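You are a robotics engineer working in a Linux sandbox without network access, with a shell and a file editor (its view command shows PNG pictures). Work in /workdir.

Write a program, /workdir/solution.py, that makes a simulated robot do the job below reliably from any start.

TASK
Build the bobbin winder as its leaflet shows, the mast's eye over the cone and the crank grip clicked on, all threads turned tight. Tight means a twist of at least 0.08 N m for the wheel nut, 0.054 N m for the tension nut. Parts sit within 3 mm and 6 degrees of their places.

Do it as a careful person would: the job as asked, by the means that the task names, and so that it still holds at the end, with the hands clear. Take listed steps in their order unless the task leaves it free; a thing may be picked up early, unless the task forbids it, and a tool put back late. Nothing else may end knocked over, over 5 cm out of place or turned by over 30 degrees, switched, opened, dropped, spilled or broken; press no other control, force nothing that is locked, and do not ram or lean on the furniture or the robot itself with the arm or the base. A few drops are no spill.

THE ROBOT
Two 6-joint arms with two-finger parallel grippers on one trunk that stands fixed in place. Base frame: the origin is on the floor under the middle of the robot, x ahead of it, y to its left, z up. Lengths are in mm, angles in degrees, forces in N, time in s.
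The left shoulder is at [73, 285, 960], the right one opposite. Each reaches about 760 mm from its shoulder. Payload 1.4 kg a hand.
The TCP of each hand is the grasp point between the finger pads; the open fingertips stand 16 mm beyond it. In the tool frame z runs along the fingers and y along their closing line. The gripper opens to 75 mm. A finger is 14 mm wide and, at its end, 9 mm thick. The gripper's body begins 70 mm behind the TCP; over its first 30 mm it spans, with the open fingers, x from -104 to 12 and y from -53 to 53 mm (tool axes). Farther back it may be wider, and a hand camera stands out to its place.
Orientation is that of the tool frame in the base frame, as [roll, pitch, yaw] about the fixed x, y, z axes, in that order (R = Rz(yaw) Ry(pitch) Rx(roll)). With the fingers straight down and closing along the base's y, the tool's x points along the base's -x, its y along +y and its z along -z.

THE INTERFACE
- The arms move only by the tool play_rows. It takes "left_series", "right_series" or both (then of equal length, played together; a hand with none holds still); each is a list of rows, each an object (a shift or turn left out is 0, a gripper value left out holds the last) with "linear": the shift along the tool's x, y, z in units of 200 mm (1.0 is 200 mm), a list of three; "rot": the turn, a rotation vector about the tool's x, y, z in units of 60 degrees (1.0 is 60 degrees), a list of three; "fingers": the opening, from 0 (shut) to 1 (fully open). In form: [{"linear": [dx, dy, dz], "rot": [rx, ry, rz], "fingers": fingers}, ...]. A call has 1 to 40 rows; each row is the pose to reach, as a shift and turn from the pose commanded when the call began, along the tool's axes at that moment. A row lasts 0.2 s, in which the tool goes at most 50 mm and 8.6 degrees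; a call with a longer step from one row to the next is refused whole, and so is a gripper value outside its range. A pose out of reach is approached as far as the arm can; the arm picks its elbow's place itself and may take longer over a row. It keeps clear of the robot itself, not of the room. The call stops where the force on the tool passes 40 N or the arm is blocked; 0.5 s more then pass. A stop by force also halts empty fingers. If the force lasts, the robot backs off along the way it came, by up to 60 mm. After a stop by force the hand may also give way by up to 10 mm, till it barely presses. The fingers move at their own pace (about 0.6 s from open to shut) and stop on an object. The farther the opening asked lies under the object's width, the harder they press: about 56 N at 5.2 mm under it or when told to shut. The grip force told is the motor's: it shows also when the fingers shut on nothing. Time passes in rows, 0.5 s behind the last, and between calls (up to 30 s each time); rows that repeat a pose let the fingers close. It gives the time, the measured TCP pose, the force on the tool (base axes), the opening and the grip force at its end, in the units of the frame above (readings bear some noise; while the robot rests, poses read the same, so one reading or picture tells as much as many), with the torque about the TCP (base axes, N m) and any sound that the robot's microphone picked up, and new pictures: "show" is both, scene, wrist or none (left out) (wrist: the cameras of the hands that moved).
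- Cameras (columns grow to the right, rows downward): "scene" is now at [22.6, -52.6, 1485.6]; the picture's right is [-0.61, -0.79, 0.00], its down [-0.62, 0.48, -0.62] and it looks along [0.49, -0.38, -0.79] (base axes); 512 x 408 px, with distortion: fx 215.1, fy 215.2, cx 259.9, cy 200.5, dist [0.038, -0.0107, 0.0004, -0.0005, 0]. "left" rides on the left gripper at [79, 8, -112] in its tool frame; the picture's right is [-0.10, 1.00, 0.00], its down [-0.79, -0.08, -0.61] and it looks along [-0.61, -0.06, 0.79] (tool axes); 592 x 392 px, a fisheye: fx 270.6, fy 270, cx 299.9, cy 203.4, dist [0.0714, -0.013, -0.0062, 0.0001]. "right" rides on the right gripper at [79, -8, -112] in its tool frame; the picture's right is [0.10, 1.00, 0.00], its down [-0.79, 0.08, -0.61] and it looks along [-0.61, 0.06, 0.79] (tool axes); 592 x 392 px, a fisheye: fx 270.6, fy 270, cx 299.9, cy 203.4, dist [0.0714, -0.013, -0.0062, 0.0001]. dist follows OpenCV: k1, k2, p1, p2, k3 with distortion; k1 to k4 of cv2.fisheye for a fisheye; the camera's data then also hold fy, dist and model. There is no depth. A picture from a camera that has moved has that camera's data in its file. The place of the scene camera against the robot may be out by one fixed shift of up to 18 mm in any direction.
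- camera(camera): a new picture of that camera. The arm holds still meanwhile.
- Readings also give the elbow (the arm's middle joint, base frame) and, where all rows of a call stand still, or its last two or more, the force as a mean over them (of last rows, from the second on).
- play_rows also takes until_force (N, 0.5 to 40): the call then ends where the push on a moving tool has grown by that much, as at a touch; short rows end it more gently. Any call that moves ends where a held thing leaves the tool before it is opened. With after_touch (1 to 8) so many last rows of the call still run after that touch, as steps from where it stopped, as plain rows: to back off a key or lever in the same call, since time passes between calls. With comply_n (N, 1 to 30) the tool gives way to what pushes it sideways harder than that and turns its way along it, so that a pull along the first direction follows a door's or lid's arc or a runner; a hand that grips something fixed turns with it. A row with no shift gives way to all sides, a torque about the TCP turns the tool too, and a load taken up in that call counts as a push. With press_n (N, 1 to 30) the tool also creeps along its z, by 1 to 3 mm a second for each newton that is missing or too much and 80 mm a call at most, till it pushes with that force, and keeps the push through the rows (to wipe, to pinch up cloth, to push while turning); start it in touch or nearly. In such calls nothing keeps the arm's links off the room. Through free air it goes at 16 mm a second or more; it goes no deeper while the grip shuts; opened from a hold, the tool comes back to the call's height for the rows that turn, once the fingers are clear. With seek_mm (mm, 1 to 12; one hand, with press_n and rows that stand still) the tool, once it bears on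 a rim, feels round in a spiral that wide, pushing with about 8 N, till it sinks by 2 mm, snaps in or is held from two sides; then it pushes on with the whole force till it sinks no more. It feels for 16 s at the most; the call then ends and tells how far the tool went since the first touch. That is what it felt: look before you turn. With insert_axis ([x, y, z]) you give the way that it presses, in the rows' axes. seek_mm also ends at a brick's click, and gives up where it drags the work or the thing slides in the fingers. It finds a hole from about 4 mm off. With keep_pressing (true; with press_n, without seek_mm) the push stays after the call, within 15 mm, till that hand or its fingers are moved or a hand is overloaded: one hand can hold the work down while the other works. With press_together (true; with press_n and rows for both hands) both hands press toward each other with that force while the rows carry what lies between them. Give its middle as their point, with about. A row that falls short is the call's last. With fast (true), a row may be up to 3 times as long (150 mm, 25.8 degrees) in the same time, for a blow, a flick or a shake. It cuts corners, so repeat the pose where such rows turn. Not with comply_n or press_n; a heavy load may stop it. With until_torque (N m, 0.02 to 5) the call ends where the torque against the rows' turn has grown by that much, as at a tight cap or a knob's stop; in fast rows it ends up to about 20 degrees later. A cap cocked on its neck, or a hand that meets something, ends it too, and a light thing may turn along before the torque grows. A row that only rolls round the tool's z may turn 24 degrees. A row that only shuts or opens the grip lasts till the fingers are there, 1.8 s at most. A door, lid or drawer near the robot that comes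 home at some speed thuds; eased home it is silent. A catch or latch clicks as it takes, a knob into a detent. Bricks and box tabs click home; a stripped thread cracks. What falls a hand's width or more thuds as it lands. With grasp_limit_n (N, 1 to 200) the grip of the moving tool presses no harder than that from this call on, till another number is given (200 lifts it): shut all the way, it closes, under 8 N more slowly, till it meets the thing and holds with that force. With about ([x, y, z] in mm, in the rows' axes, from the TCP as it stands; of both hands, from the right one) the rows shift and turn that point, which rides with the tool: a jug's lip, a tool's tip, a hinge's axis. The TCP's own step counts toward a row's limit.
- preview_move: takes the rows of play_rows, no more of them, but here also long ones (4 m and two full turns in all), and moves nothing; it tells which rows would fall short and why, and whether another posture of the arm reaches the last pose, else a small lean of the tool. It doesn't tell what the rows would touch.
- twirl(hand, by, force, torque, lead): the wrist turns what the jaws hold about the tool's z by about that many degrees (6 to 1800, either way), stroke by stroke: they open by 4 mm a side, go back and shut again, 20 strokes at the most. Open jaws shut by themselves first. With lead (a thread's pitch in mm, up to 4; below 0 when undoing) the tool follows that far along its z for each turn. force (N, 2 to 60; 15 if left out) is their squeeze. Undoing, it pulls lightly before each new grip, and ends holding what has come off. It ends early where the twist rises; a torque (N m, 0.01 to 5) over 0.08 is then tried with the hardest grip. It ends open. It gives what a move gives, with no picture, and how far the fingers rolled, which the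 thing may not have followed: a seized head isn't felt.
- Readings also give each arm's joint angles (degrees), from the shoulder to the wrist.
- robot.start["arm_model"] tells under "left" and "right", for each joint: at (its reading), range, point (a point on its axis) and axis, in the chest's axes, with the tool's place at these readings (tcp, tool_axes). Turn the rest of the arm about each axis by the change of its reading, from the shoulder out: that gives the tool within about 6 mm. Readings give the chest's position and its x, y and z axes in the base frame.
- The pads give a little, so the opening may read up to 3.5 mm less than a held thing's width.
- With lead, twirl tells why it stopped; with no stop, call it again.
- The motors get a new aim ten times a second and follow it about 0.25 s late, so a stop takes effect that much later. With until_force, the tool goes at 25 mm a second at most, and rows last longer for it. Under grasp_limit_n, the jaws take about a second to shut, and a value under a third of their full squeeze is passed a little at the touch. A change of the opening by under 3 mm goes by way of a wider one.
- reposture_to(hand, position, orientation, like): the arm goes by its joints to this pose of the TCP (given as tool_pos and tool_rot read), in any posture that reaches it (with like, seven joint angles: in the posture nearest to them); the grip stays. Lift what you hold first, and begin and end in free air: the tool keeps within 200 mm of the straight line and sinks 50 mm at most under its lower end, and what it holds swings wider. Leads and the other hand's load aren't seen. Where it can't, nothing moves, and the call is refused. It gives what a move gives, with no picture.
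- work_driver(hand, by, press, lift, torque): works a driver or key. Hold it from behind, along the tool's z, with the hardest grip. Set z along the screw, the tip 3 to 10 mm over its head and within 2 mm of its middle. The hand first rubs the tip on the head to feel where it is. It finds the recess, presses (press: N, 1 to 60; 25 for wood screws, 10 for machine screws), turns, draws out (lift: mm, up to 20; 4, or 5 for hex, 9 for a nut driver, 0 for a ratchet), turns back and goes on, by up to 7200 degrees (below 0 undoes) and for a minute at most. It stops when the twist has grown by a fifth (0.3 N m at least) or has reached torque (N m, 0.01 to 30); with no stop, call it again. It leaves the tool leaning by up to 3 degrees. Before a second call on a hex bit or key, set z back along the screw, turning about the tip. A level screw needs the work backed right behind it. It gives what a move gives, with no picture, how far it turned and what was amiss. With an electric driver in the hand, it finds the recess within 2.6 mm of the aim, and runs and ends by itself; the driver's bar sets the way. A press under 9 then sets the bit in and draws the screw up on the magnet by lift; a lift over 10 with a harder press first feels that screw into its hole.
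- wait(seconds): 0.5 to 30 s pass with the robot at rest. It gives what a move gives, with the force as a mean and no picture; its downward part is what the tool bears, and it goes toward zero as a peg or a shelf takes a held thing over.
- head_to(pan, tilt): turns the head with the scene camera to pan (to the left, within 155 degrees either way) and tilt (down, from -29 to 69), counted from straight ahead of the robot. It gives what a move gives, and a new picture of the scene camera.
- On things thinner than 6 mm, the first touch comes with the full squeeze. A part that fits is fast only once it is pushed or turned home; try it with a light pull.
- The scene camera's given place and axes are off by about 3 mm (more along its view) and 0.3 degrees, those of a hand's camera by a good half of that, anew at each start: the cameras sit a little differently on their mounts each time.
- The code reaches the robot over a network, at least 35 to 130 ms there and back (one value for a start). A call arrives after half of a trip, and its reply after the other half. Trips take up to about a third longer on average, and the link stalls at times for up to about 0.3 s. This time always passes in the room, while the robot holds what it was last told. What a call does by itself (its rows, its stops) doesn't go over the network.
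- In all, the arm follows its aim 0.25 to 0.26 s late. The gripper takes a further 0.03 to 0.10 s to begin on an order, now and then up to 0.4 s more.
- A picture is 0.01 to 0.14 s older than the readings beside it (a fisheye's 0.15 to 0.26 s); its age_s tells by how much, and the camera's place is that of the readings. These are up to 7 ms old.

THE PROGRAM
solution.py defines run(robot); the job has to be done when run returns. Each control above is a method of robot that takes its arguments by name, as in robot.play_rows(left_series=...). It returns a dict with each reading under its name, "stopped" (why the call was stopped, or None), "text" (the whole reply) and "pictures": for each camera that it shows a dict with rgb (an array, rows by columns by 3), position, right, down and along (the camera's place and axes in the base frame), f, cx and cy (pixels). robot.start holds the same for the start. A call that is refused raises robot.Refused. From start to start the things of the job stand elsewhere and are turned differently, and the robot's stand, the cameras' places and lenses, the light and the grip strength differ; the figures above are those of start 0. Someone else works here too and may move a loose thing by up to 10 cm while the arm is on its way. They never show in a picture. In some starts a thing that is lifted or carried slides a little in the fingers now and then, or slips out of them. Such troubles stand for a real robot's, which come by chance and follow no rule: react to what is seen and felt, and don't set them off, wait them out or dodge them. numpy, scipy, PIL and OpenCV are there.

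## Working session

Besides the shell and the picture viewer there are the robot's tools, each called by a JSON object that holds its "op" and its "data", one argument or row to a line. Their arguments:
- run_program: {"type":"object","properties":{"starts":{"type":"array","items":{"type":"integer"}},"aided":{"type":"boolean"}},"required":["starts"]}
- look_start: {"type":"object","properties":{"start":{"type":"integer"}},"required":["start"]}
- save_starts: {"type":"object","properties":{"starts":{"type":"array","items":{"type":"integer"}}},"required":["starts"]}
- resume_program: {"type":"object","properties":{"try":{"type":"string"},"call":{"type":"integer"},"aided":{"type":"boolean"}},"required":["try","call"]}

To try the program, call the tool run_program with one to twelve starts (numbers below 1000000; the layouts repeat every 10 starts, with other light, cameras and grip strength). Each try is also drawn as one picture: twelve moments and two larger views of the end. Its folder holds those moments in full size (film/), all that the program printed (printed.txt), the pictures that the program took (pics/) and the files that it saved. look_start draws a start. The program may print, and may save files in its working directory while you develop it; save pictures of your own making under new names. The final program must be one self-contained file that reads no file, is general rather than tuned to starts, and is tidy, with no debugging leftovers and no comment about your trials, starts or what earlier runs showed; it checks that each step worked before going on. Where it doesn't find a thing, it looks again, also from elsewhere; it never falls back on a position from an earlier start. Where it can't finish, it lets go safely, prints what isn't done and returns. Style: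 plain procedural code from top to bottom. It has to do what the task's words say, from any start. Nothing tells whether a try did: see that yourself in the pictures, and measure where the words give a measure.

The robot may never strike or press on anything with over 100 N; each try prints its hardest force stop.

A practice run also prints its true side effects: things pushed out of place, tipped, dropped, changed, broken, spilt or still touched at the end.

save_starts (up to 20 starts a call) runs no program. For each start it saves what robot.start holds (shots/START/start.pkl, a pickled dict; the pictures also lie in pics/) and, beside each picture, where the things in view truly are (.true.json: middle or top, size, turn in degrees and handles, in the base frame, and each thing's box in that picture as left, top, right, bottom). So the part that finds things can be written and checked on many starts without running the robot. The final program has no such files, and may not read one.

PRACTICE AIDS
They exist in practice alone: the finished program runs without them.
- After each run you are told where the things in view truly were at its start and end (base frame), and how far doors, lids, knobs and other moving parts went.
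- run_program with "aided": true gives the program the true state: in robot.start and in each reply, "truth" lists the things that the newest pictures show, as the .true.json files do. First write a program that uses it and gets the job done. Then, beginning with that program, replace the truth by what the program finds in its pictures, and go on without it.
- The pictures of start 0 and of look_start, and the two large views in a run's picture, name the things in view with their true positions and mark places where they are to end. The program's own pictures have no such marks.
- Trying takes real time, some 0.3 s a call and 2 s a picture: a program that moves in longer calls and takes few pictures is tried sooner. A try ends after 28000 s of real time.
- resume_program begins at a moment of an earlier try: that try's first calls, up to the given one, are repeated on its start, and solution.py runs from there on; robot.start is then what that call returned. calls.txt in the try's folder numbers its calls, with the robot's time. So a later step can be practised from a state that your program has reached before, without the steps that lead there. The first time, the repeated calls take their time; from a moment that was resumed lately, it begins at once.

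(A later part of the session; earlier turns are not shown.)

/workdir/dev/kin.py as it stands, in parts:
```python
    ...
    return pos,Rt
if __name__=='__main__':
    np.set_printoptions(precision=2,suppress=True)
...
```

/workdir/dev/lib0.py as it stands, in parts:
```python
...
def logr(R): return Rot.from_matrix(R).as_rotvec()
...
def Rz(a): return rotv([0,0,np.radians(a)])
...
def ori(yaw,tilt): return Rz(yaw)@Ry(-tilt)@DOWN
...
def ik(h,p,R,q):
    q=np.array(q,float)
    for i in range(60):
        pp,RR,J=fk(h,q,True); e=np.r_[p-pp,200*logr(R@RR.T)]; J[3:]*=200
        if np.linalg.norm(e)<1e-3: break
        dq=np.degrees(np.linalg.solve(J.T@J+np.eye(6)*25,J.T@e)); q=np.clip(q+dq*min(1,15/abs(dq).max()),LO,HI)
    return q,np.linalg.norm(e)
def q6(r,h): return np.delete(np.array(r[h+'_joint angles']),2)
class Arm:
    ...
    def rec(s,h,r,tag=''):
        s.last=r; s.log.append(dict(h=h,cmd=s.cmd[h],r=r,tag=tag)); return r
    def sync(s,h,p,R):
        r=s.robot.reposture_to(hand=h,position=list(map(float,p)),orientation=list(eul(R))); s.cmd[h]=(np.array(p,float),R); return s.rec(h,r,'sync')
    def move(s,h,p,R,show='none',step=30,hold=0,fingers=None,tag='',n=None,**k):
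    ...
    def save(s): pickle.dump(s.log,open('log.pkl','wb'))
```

View /workdir/out/a.png

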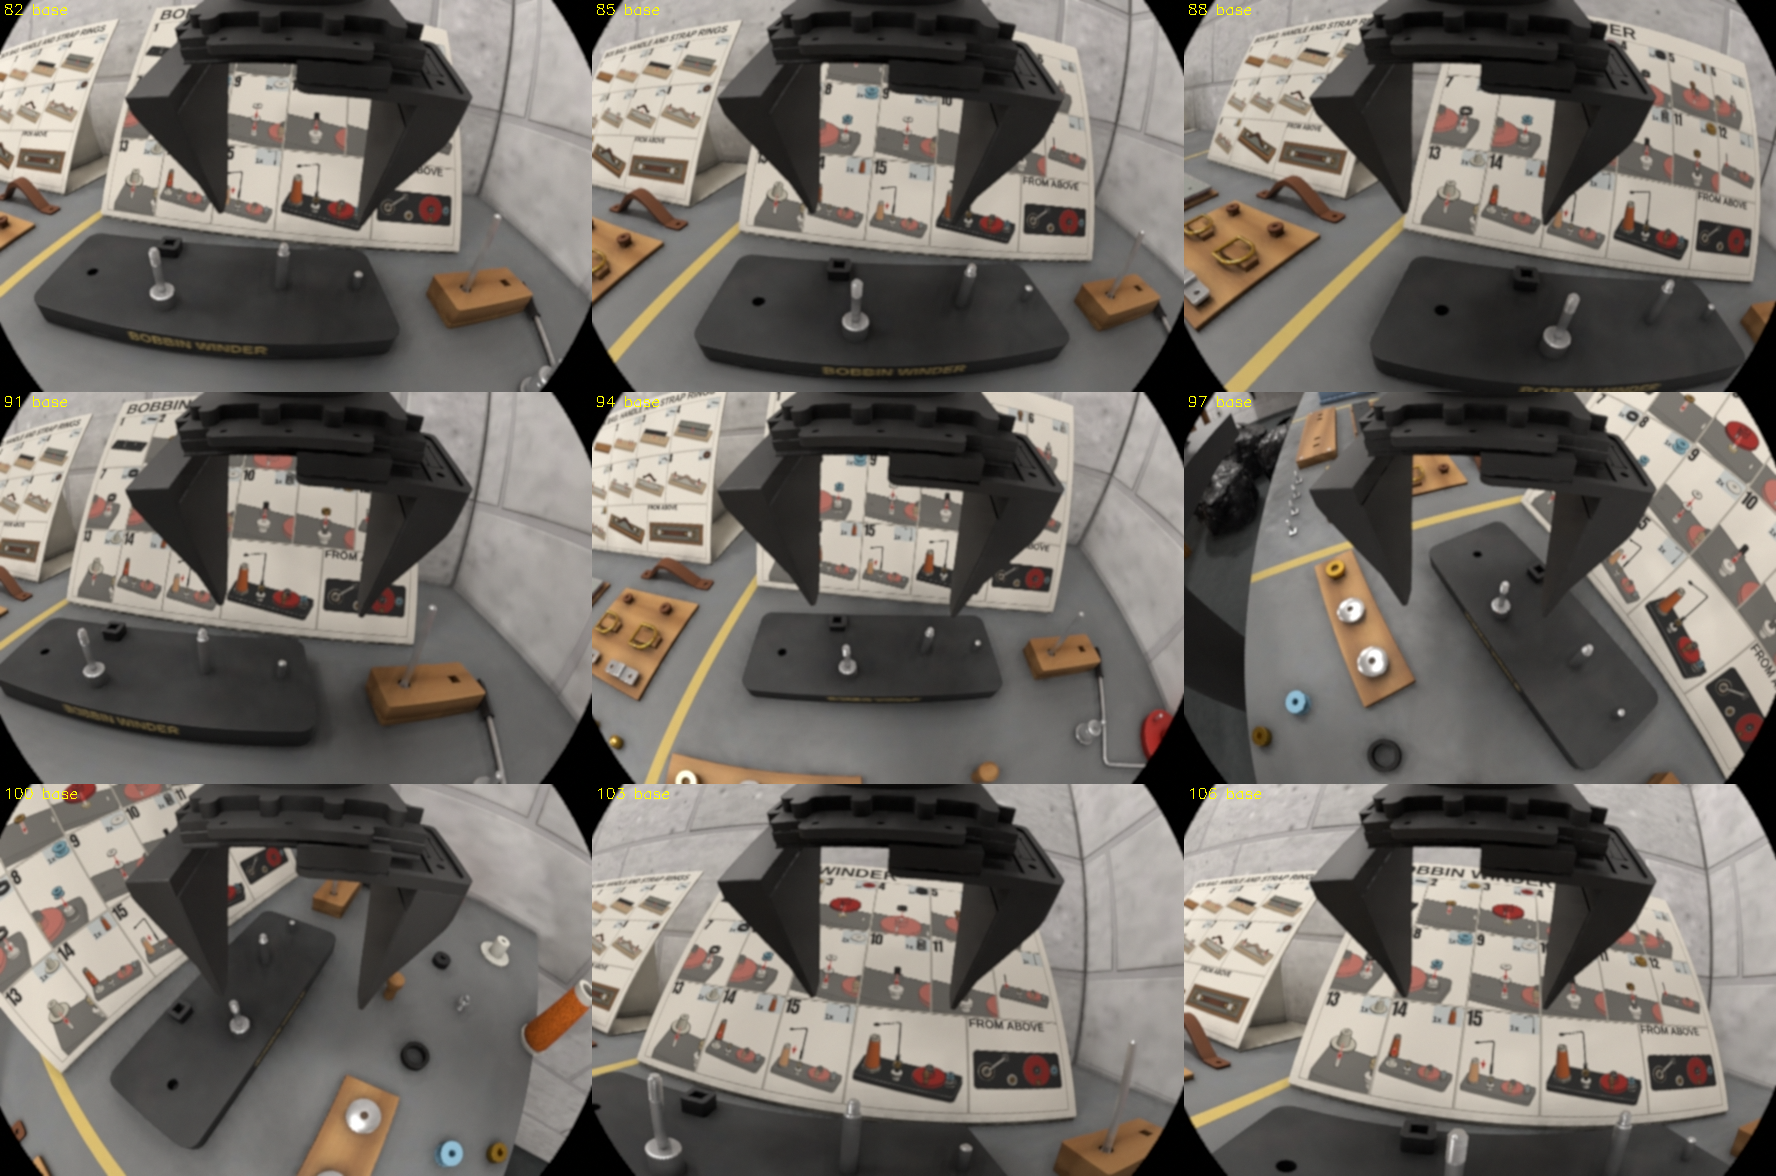

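```bash
cd /workdir; cat > dev/vis.py <<'E'
import numpy as np, cv2
from scipy.spatial.transform import Rotation as Rot
def rotv(v): return Rot.from_rotvec(v).as_matrix()
def unit(v): return v/np.maximum(np.linalg.norm(v,axis=-1,keepdims=True),1e-9)
def pose(R=np.eye(3),t=(0,0,0)):
    T=np.eye(4);T[:3,:3]=R;T[:3,3]=t;return T
def apply(T,X): return X@T[:3,:3].T+T[:3,3]
inv=np.linalg.inv
def campose(pic):
    U,_,V=np.linalg.svd(np.column_stack([pic['right'],pic['down'],pic['along']]))
    return pose(U@V,pic['position'])
def project(pic,X):
    k=pic['dist']; r=np.hypot(X[...,0],X[...,1])+1e-9
    if pic['model']=='fisheye':
        a=np.minimum(np.arctan2(r,X[...,2]),1.5); a2=a*a
        s=a*(1+a2*(k[0]+a2*(k[1]+a2*(k[2]+a2*k[3]))))/r
        x,y=X[...,0]*s,X[...,1]*s
    else:
        z=np.maximum(X[...,2],r/1.8); x,y=X[...,0]/z,X[...,1]/z; q=x*x+y*y; s=1+q*(k[0]+q*(k[1]+q*k[4]))
        x,y=x*s+2*k[2]*x*y+k[3]*(q+2*x*x),y*s+k[2]*(q+2*y*y)+2*k[3]*x*y
    return np.stack([x*pic['f']+pic['cx'],y*pic['fy']+pic['cy']],-1)
def rays(pic,uv):
    K=np.array([[pic['f'],0,pic['cx']],[0,pic['fy'],pic['cy']],[0,0,1]]); uv=np.asarray(uv,float).reshape(-1,1,2)
    xy=(cv2.fisheye.undistortPoints if pic['model']=='fisheye' else cv2.undistortPoints)(uv,K,np.array(pic['dist'],float))[:,0]
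    return unit(np.column_stack([xy,np.ones(len(xy))]))
def solid(profile,bore=0,at=(0,0,0),half=(0,0),R=np.eye(3)):
    p=np.array(profile,float)
    return dict(r=p[:,0],z=p[:,1],bore=bore,T=pose(R,at),half=np.array(half,float))
def ring(s,gap):
    a,b=s['half']; n=max(4,int(np.pi/2*s['r'].max()/gap)) if s['r'].max()>1 else 1; C=[];N=[]
    for k,(c0,c1) in enumerate([((a,b),(-a,b)),((-a,b),(-a,-b)),((-a,-b),(a,-b)),((a,-b),(a,b))]):
        ang=(k+(np.arange(n)+.5)/n)*np.pi/2; m=int(np.ceil(np.hypot(c1[0]-c0[0],c1[1]-c0[1])/gap)); f=((np.arange(m)+.5)/max(m,1))[:,None]
        C+=[np.tile(c0,(n,1)),np.array(c0)*(1-f)+np.array(c1)*f]; ang=np.r_[ang,np.full(m,(k+1)*np.pi/2)]
        N.append(np.column_stack([np.cos(ang),np.sin(ang)]))
    return np.vstack(C),np.vstack(N)
def solid_edges(s,eye,gap):
    """points, tangents, outward directions and kind (1 outline, 0 crease)"""
    eye=apply(inv(s['T']),eye); C,N=ring(s,gap); b=s['bore']
    r=np.r_[b,s['r'],b,b]; z=np.r_[s['z'][0],s['z'],s['z'][-1],s['z'][0]]
    dr,dz=np.diff(r),np.diff(z); L=np.hypot(dr,dz)+1e-9; nr,nz=dz/L,-dr/L
    side=np.sum((eye[:2]-C)*N,1)
    face=nr[:,None]*(side-r[:-1,None])+nz[:,None]*(eye[2]-z[:-1,None])
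    out=[]; N3=np.column_stack([N,0*side]); up=np.array([0,0,1.]); tang=np.cross(up,N3)
    for i in range(1,len(r)-(1 if b else 2)):
        f0,f1=face[i-1]>0,face[i]>0; convex=dr[i-1]*dz[i]-dz[i-1]*dr[i]>0
        sharp=nr[i-1]*nr[i]+nz[i-1]*nz[i]<0.75
        use=((f0!=f1)&convex)|(f0&f1&sharp)
        P=np.column_stack([C+r[i]*N,0*side+z[i]]); o=unit((nr[i-1]+nr[i])*N3+(nz[i-1]+nz[i])*up)
        out.append(np.column_stack([P,tang,o,np.where(f0!=f1,1,0 if convex else -1)])[use])
    for i in range(1,len(r)-3):
        if dz[i]<1.5: continue
        g=np.roll(face[i],-1)
        for k in np.flatnonzero((face[i]>0)!=(g>0)):
            w=face[i,k]/(face[i,k]-g[k]); k1=(k+1)%len(C); n=unit(N3[k]*(1-w)+N3[k1]*w)
            if np.abs(C[k]-C[k1]).max()>0: c=C[k] if abs(N[k]).min()>1e-6 else C[k1]
            else: c=C[k]
            m=int(L[i]/gap)+1; f=(np.arange(m)+.5)/m
            P=np.r_[c,0]+(r[i]+f*dr[i])[:,None]*n+(z[i]+f*dz[i])[:,None]*up
            out.append(np.column_stack([P,np.tile(np.r_[unit(dr[i]*n+dz[i]*up),nr[i]*n+nz[i]*up,1],(m,1))]))
    E=np.vstack(out); R=s['T'][:3,:3]
    return np.column_stack([apply(s['T'],E[:,:3]),E[:,3:6]@R.T,E[:,6:9]@R.T,E[:,9]])
def blocked(s,P,eye,grow=0.):
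    Ti=inv(s['T']); P=apply(Ti,P); D=apply(Ti,eye)-P; D=np.where(abs(D)<1e-6,1e-6,D)
    w=s['half']+s['r'].max()+grow; lo=np.r_[-w,s['z'][0]-grow]; hi=np.r_[w,s['z'][-1]+grow]
    a,b=(lo-P)/D,(hi-P)/D; t0=np.maximum(np.minimum(a,b).max(1),0); t1=np.minimum(np.maximum(a,b).min(1),1)
    hit=t1>t0; i=np.flatnonzero(hit)
    if len(i):
        t=t0[i,None]+(t1-t0)[i,None]*(np.arange(24)+.5)/24; X=P[i,None]+t[...,None]*D[i,None]
        rho=np.linalg.norm(np.maximum(abs(X[...,:2])-s['half'],0),axis=-1)
        hit[i]=((rho<np.interp(X[...,2],s['z'],s['r'])+grow)&(rho>=s['bore']-grow)).any(1)
    return hit
def edges(shape,eye,gap=1.5):
    E=np.vstack([solid_edges(s,eye,gap*(3 if s['half'].max()>20 else 1)) for s in shape])
    P=E[:,:3]+0.3*E[:,6:9]+0.3*unit(eye-E[:,:3]); ok=np.ones(len(E),bool)
    for s in shape: ok&=~blocked(s,P,eye)
    return E[ok]
def sample(img,uv):
    return cv2.remap(img,uv[...,0].astype(np.float32),uv[...,1].astype(np.float32),cv2.INTER_CUBIC,borderMode=cv2.BORDER_REPLICATE)
def to_image(pic,T,E):
    X=apply(T,E[:,:3]); uv=project(pic,X); t=unit(project(pic,X+0.1*E[:,3:6]@T[:3,:3].T)-uv)
    n=t[:,::-1]*[1,-1]; o=project(pic,X+0.1*E[:,6:9]@T[:3,:3].T)-uv
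    return uv,n*np.where(np.sum(n*o,1)<0,-1,1)[:,None]
def find_edges(img,uv,n,reach):
    s=np.arange(-reach-1,reach+1.01,.5); I=sample(img,uv[:,None]+s[:,None]*n[:,None])
    g=np.linalg.norm(I[:,2:]-I[:,:-2],axis=2); s=s[1:-1]; mean=I[:,1:-1].mean(2)
    c=(g/(mean+25))[:,1:-1]; peak=(g[:,1:-1]>=g[:,:-2])&(g[:,1:-1]>g[:,2:])
    k=np.argmax(peak*np.minimum(c,.15)**.5*np.exp(-.5*(s[1:-1]/(.6*reach))**2),1); i=np.arange(len(uv))
    a,b,d=g[i,k],g[i,k+1],g[i,k+2]
    return s[k+1]+.25*np.clip((a-d)/np.minimum(a-2*b+d,-1e-6),-1,1),c[i,k]*peak[i,k]
def draw(pic,T,shape,sc=3,im=None,col=(0,255,0)):
    if im is None: im=cv2.resize(pic['rgb'][...,::-1],None,fx=sc,fy=sc,interpolation=cv2.INTER_CUBIC); im=(255*(im/255.)**.7).astype(np.uint8)
    E=edges(shape,inv(T)[:3,3]); uv=project(pic,apply(T,E[:,:3]))
    for p,k in zip(uv,E[:,9]): cv2.circle(im,tuple(np.round(((p+.5)*sc-.5)*16).astype(int)),14,col if k==1 else (0,200,255) if k==0 else (255,100,0),-1,cv2.LINE_AA,4)
    return im
E
cat > dev/base0.py <<'E'
import sys; sys.path.insert(0,'dev')
from lib0 import *; from vis import *
from scipy.optimize import least_squares
L=pickle.load(open('runs/005_start10/log.pkl','rb'))
# hand labels in the rotated montage: hole, post tip, post collar top, axle tip, pin tip, socket top
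lab={82:(0,0,[(92,271),(154,249),(162,291),(283,245),(358,273),(170,240)]),85:(1,0,[(758,301),(856,282),(855,321),(972,266),(1028,288),(839,263)]),
88:(2,0,[(1441,310),(1573,295),(1557,337),(1669,282),(1712,305),(1526,272)]),91:(0,1,[(45,652),(82,631),(93,669),(202,631),(282,662),(114,626)]),
94:(1,1,[(782,652),(846,647),(847,665),(931,629),(978,642),(838,620)]),97:(2,1,[(1477,554),(1505,584),(1500,604),(1589,647),(1621,712),(1539,570)]),
100:(0,2,[(173,1084),(232,1002),(239,1024),(263,936),(292,922),(179,1007)])}
pics={k:L[k]['r']['pictures']['right'] for k in lab}
B=pose(Rz(-82),[572,-241,740])
def res(x,show=False):
    X=x[:18].reshape(6,3); D=pose(rotv(x[18:21]),x[21:24]); Bx=B@pose(rotv(x[24:27]),x[27:30]); r=[x[24:27]*100,x[27:30]/3,(X[1,2]-64,),x[21:24]/5,X[2,:2]-X[1,:2],X[[0,3,4],1]*.2]
    for k,(c,w,p) in lab.items():
        uv=np.array([591,391])-(np.array(p)-[592*c,392*w])
        r.append((project(pics[k],apply(inv(campose(pics[k])@D)@Bx,X))-uv).ravel())
    return np.concatenate(r)
x0=np.r_[-95,0,16,-15,-20,64,-15,-20,30,55,0,50,110,0,30,-35,32,26,np.zeros(12)]
s=least_squares(res,x0);print(s.x[:18].reshape(6,3),np.degrees(s.x[18:21]),s.x[21:24],np.degrees(s.x[24:27]),s.x[27:],np.std(s.fun))
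E
python3 dev/base0.py
```

```text
[[-98.18  -3.03  16.74]
 [-25.2  -23.41  62.84]
 [-25.94 -24.5   29.51]
 [ 52.61   0.52  53.88]
 [108.61  -0.98  30.15]
 [-40.47  35.01  26.57]] [ 1.84 -0.66 -1.35] [ 2.21  2.   -1.05] [-0.04 -0.03  0.05] [  0.01  -1.26 -10.45] 1.078347404398174
```

```bash
cd /workdir; cat > dev/dimfit.py <<'E'
import sys; sys.path.insert(0,'dev')
from lib0 import *; from vis import *
from scipy.spatial import cKDTree
def dimfit(make,par,free,views,its=(6,4,3,2,2,2),mask=None,rotprior=None,gap=1.5):
    """views: list of [pic,T(cam<-obj)]"""
    par=dict(par)
    for reach in its:
        shape=make(par); sh2=[make({**par,k:par[k]+.1}) for k in free]; nf=len(free); N=nf+6*len(views)
        H=np.eye(N)*1e-3; H[:nf,:nf]+=np.eye(nf)*.5; g=np.zeros(N); allr=[]
        for vi,(pic,T) in enumerate(views):
            img=pic['rgb'].astype(np.float32); eye=inv(T)[:3,3]
            E=edges(shape,eye,gap); E=E[E[:,9]>=0]; uv,n=to_image(pic,T,E)
            ok=(uv[:,0]>4)&(uv[:,0]<587)&(uv[:,1]>4)&(uv[:,1]<387)&(np.hypot(uv[:,0]-300,uv[:,1]-200)<290)
            if mask: ok&=mask(uv)
            E,uv,n=E[ok],uv[ok],n[ok]
            if not len(E): continue
            d,c=find_edges(img,uv,n,reach); w=np.clip(c/.06,0,1)**2/(1+(d/(.3*reach))**2)**2*np.where(E[:,9]==1,1,.5)
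            J=np.zeros((len(E),N))
            for j,s2 in enumerate(sh2):
                E2=edges(s2,eye,gap); dd,i=cKDTree(np.c_[E2[:,:3],E2[:,6:9]]).query(np.c_[E[:,:3],E[:,6:9]])
                dP=E2[i,:3]-E[:,:3]; dP-=E[:,3:6]*np.sum(dP*E[:,3:6],1)[:,None]
                J[:,j]=np.where(np.linalg.norm(dP,axis=1)<.25,np.sum((project(pic,apply(T,E[:,:3]+dP))-uv)*n,1)/.1,0)
            for j in range(6):
                e=np.zeros(6);e[j]=.01; T2=T@pose(rotv(e[:3]/100),e[3:])
                J[:,nf+6*vi+j]=np.sum((project(pic,apply(T2,E[:,:3]))-uv)*n,1)/.01
            if rotprior: H[nf+6*vi:nf+6*vi+3,nf+6*vi:nf+6*vi+3]+=np.eye(3)*rotprior
            H+=J.T@(J*w[:,None]); g+=J.T@(w*d); allr.append(np.sqrt(np.sum(w*d*d)/w.sum()))
        x=np.linalg.solve(H,g)
        for j,k in enumerate(free): par[k]+=x[j]
        for vi,v in enumerate(views): e=x[nf+6*vi:nf+6*vi+6]; v[1]=v[1]@pose(rotv(e[:3]/100),e[3:])
    print('rms',np.array(allr)); print({k:round(float(v),2) for k,v in par.items()})
    return par
def coarse(pic,T,shape,reach=25):
    img=pic['rgb'].astype(np.float32); E=edges(shape,inv(T)[:3,3],2); E=E[E[:,9]==1]; uv,n=to_image(pic,T,E)
    ok=(uv[:,0]>4)&(uv[:,0]<587)&(uv[:,1]>4)&(uv[:,1]<387); uv,n=uv[ok],n[ok]
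    Lg=cv2.GaussianBlur(np.log(img+20),(0,0),1); gx=cv2.Sobel(Lg,-1,1,0)/8; gy=cv2.Sobel(Lg,-1,0,1)/8
    S=np.mgrid[-reach:reach+1,-reach:reach+1].reshape(2,-1).T; P=uv[None]+S[:,None]
    sc=np.minimum(np.linalg.norm(sample(gx,P)*n[:,:1]+sample(gy,P)*n[:,1:],axis=2),.12).mean(1); s=S[sc.argmax()]
    m=uv.mean(0); a,b=rays(pic,[m,m+s]); return pose(rotv(np.cross(a,b)))@T
def nofing(uv): return ~((uv[:,1]>285)|((uv[:,1]>158)&(abs(uv[:,0]-299)>58)&(abs(uv[:,0]-299)<80+(uv[:,1]-158)*.95)))
if __name__=='__main__':
    def make(p):
        return [solid([(p['cr'],p['z0']),(p['cr'],p['h'])],half=(130-p['cr'],50-p['cr'])),
          solid([(p['hr']+3,p['h']-.02),(p['hr']+3,p['h']+.02)],bore=p['hr'],at=(p['hx'],p['hy'],0)),
          solid([(p['tc'],p['h']),(p['tc'],p['tch']),(p['tr'],p['tch']+.01),(p['tr'],p['th'])],at=(p['tx'],p['ty'],0)),
          solid([(p['ar'],p['h']),(p['ar'],p['ah']),(p['ar2'],p['ah']+.01),(p['ar2'],p['ah2'])],at=(p['ax'],p['ay'],0)),
          solid([(p['pr'],p['h']),(p['pr'],p['ph'])],at=(p['px'],p['py'],0)),
          solid([(.1,p['h']),(.1,p['sh'])],half=(p['sa'],p['sa']),at=(p['sx'],p['sy'],0))]
    par=dict(cr=12,z0=0,h=18,hr=4.5,hx=-98,hy=-2,tc=8,tch=30,tr=3,th=64,tx=-25,ty=-23,ar=4,ah=46,ar2=3,ah2=54,ax=52,ay=0,pr=3,ph=30,px=108,py=0,sh=27,sa=8,sx=-40,sy=35)
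    views=[];keys=[]
    D=pose(rotv(np.radians([1.84,-.66,-1.35])),[2.2,2,-1]);B=pose(Rz(-82),[572,-241,740])@pose(t=[0,-1.3,-10.4])
    for run in ['005_start10','005_start0']:
        L=pickle.load(open(f'runs/{run}/log.pkl','rb'))
        for k in [82,85,88,91,94,97,100]:
            pic=L[k]['r']['pictures']['right']; T=inv(campose(pic)@D)@B
            views.append([pic,coarse(pic,T,make(par))]); keys.append((run,k))
    dimfit(make,par,[],views,(12,10,8,6,4),nofing)
    par=dimfit(make,par,list(par),views,(5,4,3,3,2,2),nofing)
    ims=[draw(v[0],v[1],make(par))[:600][::-1,::-1] for v in views]
    cv2.imwrite('out/a.png',np.vstack([ims[i] for i in [0,1,8]]))
    for k,(pic,T) in zip(keys,views):
        Tc=pose(Rz(-82),[572,-241,740])@inv(T); C=campose(pic)
        print(k,Tc[:3,3]-C[:3,3],np.degrees(logr(Tc[:3,:3]@C[:3,:3].T)))
E
time python3 dev/dimfit.py
```

```text
rms [0.65 0.64 0.62 0.63 0.57 0.6  0.58 0.6  0.6  0.6  0.55 0.57 0.65 0.62]
{'cr': 12.0, 'z0': 0.0, 'h': 18.0, 'hr': 4.5, 'hx': -98.0, 'hy': -2.0, 'tc': 8.0, 'tch': 30.0, 'tr': 3.0, 'th': 64.0, 'tx': -25.0, 'ty': -23.0, 'ar': 4.0, 'ah': 46.0, 'ar2': 3.0, 'ah2': 54.0, 'ax': 52.0, 'ay': 0.0, 'pr': 3.0, 'ph': 30.0, 'px': 108.0, 'py': 0.0, 'sh': 27.0, 'sa': 8.0, 'sx': -40.0, 'sy': 35.0}
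rms [0.3  0.3  0.3  0.33 0.29 0.31 0.33 0.35 0.3  0.31 0.33 0.3  0.36 0.34]
{'cr': 12.38, 'z0': 0.56, 'h': 18.17, 'hr': 4.15, 'hx': -96.33, 'hy': -4.32, 'tc': 8.26, 'tch': 29.35, 'tr': 2.96, 'th': 62.05, 'tx': -25.73, 'ty': -24.07, 'ar': 3.64, 'ah': 45.69, 'ar2': 3.33, 'ah2': 53.96, 'ax': 51.49, 'ay': -0.67, 'pr': 2.82, 'ph': 31.93, 'px': 107.81, 'py': -0.25, 'sh': 27.3, 'sa': 8.47, 'sx': -40.2, 'sy': 33.94}
('005_start10', 82) [-1.93  5.31  8.8 ] [-2.36 -0.26 -0.36]
('005_start10', 85) [-3.12  5.16  5.22] [-2.51 -0.49 -0.28]
('005_start10', 88) [-1.91  4.42  8.54] [-2.59 -0.38 -0.37]
('005_start10', 91) [-3.57  4.33  9.87] [-2.25 -0.15 -0.53]
('005_start10', 94) [-1.21  3.49  1.73] [-2.24  0.01  0.74]
('005_start10', 97) [ 1.68  4.14 10.25] [-2.58 -0.36  0.8 ]
('005_start10', 100) [-6.85  9.24 -2.14] [-2.57 -1.24  1.09]
('005_start0', 82) [1.52 5.67 7.69] [-2.09  0.94 -0.12]
('005_start0', 85) [1.41 4.11 2.61] [-2.09 -0.11 -0.18]
('005_start0', 88) [1.22 6.2  4.37] [-2.31 -0.27 -0.24]
('005_start0', 91) [0.14 2.57 7.21] [-2.52  0.87 -0.43]
('005_start0', 94) [ 2.25  5.04 -0.51] [-2.23 -0.11  0.46]
('005_start0', 97) [ 2.73  8.45 12.45] [-3.13  0.86  0.11]
('005_start0', 100) [-1.61  6.56 -2.09] [-2.24 -0.13  1.15]
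real	0m48.518s
user	0m55.983s
sys	0m1.416s
```

View /workdir/out/a.png

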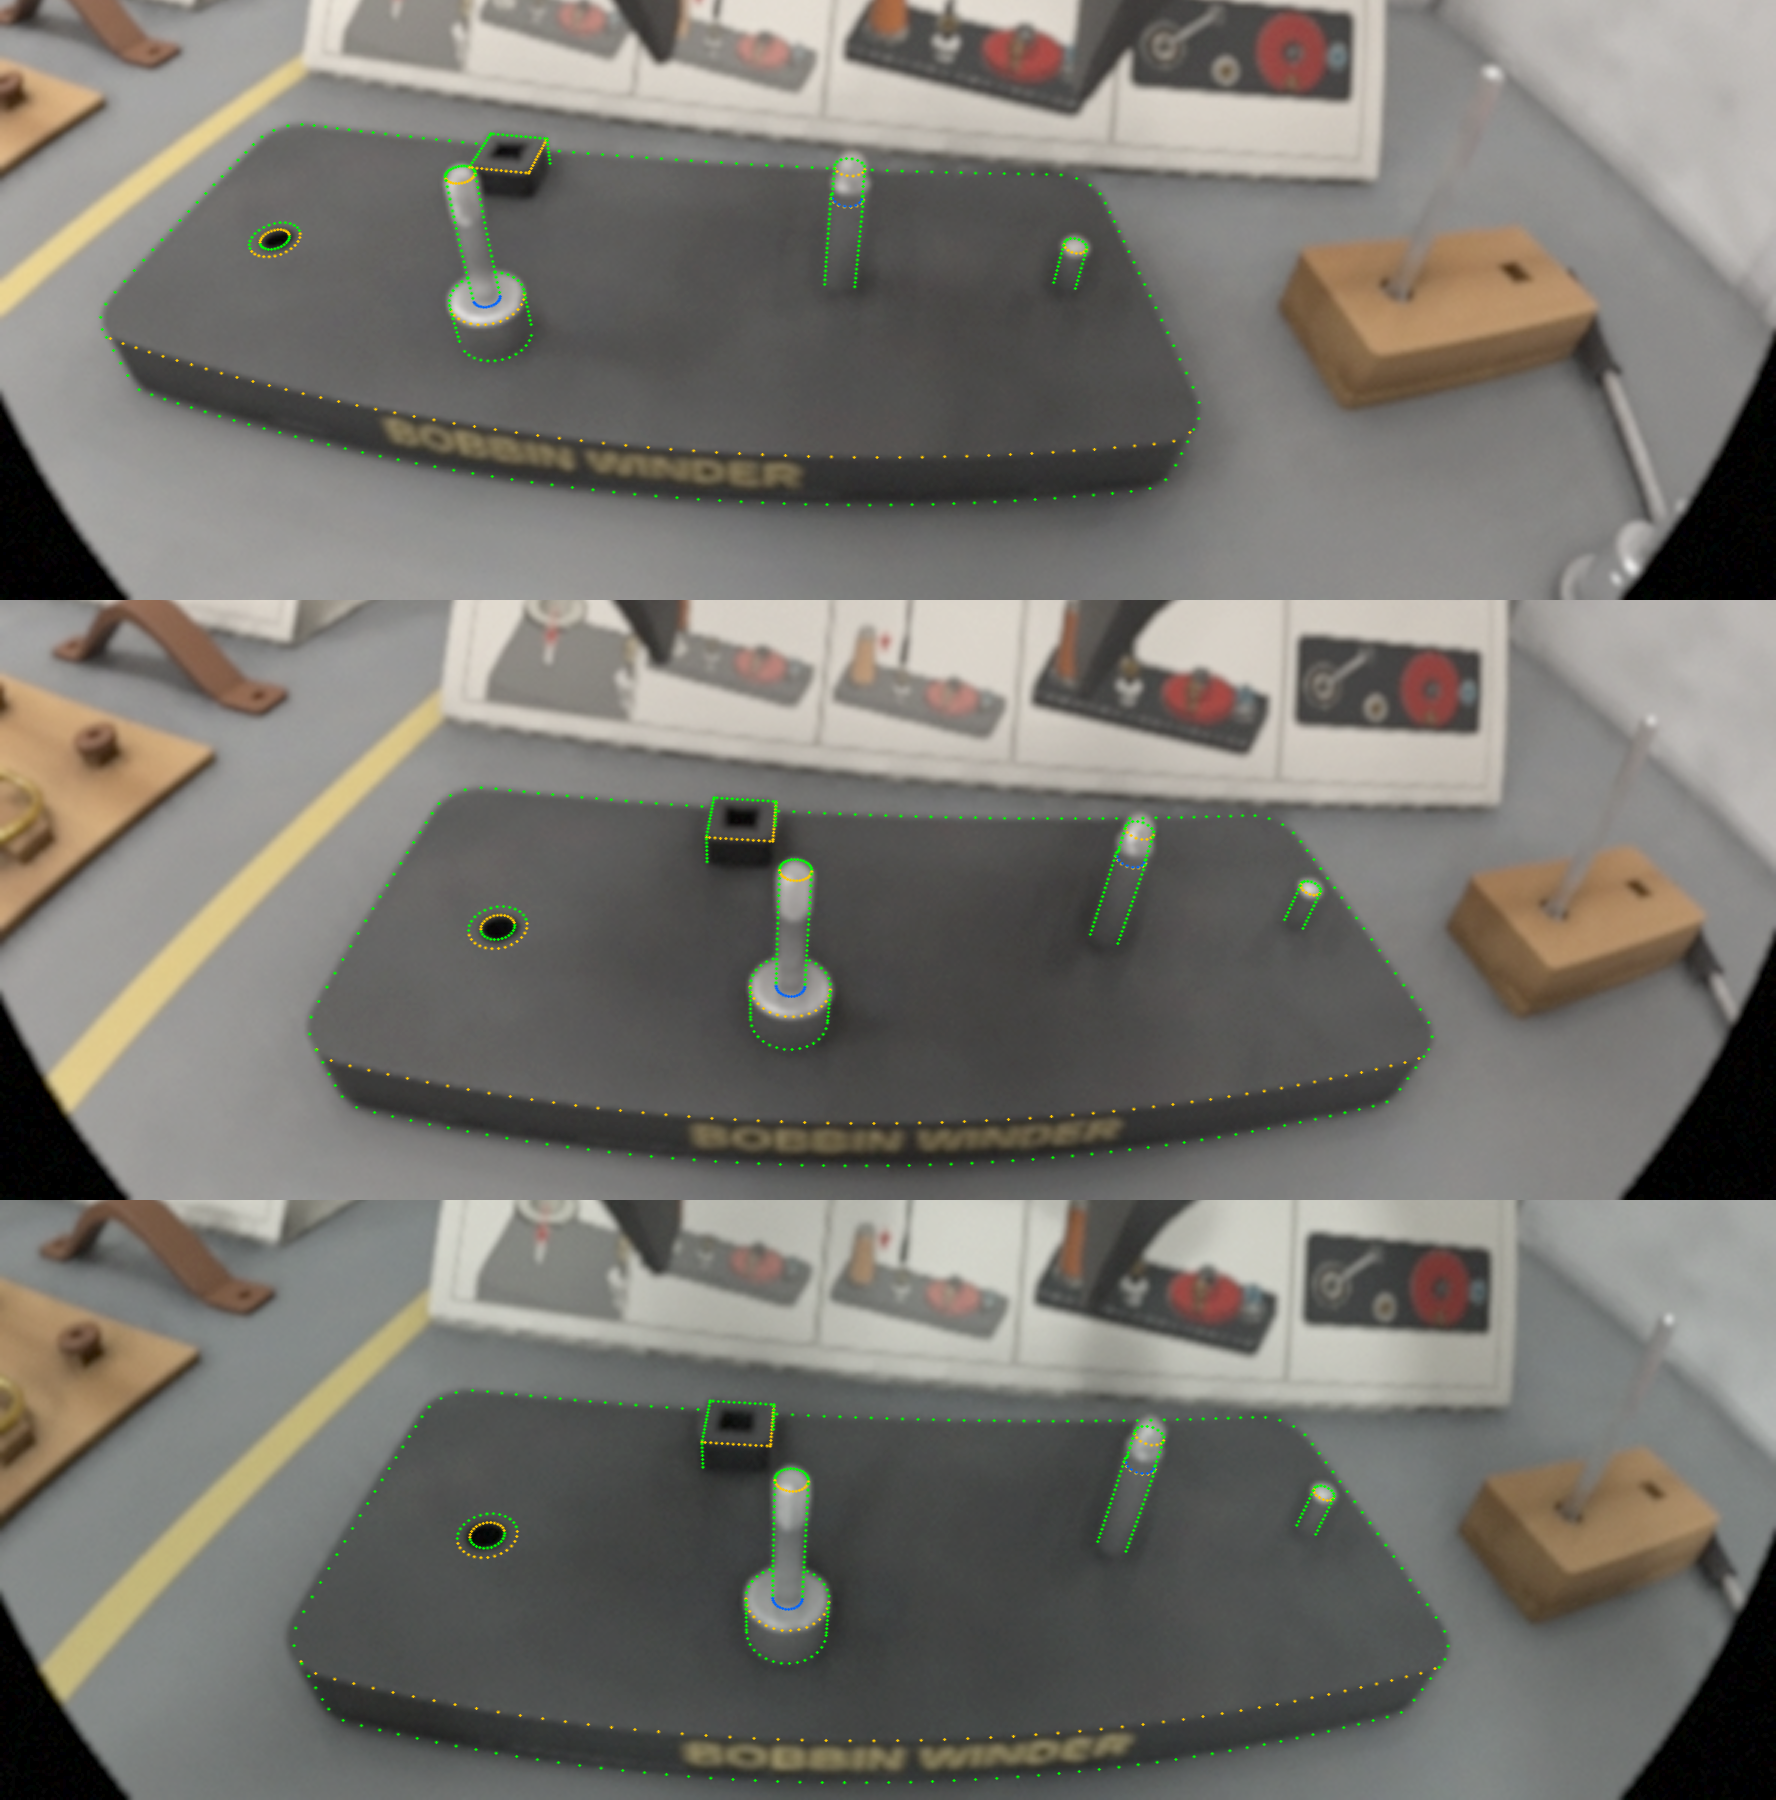

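```bash
cd /workdir; cat > solution.py <<'E'
import sys; sys.path.insert(0,'/workdir/dev')
from lib0 import *
import json
def run(robot):
    a=Arm(robot); t0=time.time(); rng=np.random.default_rng(1)
    S={'left':np.array([60,300.]),'right':np.array([60,-300.])}
    def polar(h,az,r,z): return np.r_[S[h]+r*np.array([np.cos(np.radians(az)),np.sin(np.radians(az))]),z]
    def park(h):
        az=50 if h=='left' else -50
        a.sync(h,polar(h,az,190,990),ori(az,0))
    park('left');park('right')
    pan,tilt=robot.start['head pan, tilt']
    r=robot.head_to(pan=pan,tilt=55); a.rec('left',r,'scene')
    T={(t['name'],tuple(t['centre'])):t for t in r['truth']+robot.start['truth']}; T=list(T.values())
    base=[t for t in T if t['name']=='winder base'][0]; bc=np.array(base['centre'][:2])
    C=np.array([t['centre'][:2] for t in T]); mid=(C.max(0)+C.min(0))/2
    for h in ['left','right']:
        d=mid-S[h]; az0=np.degrees(np.arctan2(d[1],d[0]))
        if np.linalg.norm(d)>600: continue
        for daz,rr,yaw,tl in [(-15,230,0,0),(20,230,0,0),(15,380,0,5),(-15,380,0,5),(0,420,80,0),(0,420,-80,0)]:
            az=az0+daz
            a.move(h,polar(h,az,rr,930 if rr>300 else 950),ori(az+yaw,tl),show='wrist',hold=2,tag='scan',step=45)
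        d=bc-S[h]; az0=np.degrees(np.arctan2(d[1],d[0])); rb=np.linalg.norm(d); n=0
        for i in range(400):
            az=az0+rng.uniform(-15,15); rr=rb-rng.uniform(30,150); z=rng.uniform(865,930); yaw=rng.uniform(-70,70)*(n%2); tl=rng.uniform(-5,35)
            p=polar(h,az,rr,z); R=ori(az+yaw,tl); q,e=ik(h,p,R,q6(a.last,h))
            cam=R.T@(np.r_[bc,758]-p)-[79,0,-112]; ang=np.degrees(np.arctan2(-cam[0],cam[2]))
            if e>.1 or q[2]<30 or not 5<ang<35 or abs(cam[1])>.4*cam[2]: continue
            a.move(h,p,R,show='wrist',hold=2,tag='cal',step=45); n+=1
            if n==12: break
        park(h)
    a.save(); print('real',time.time()-t0)
E
```

```text
(no output)
```

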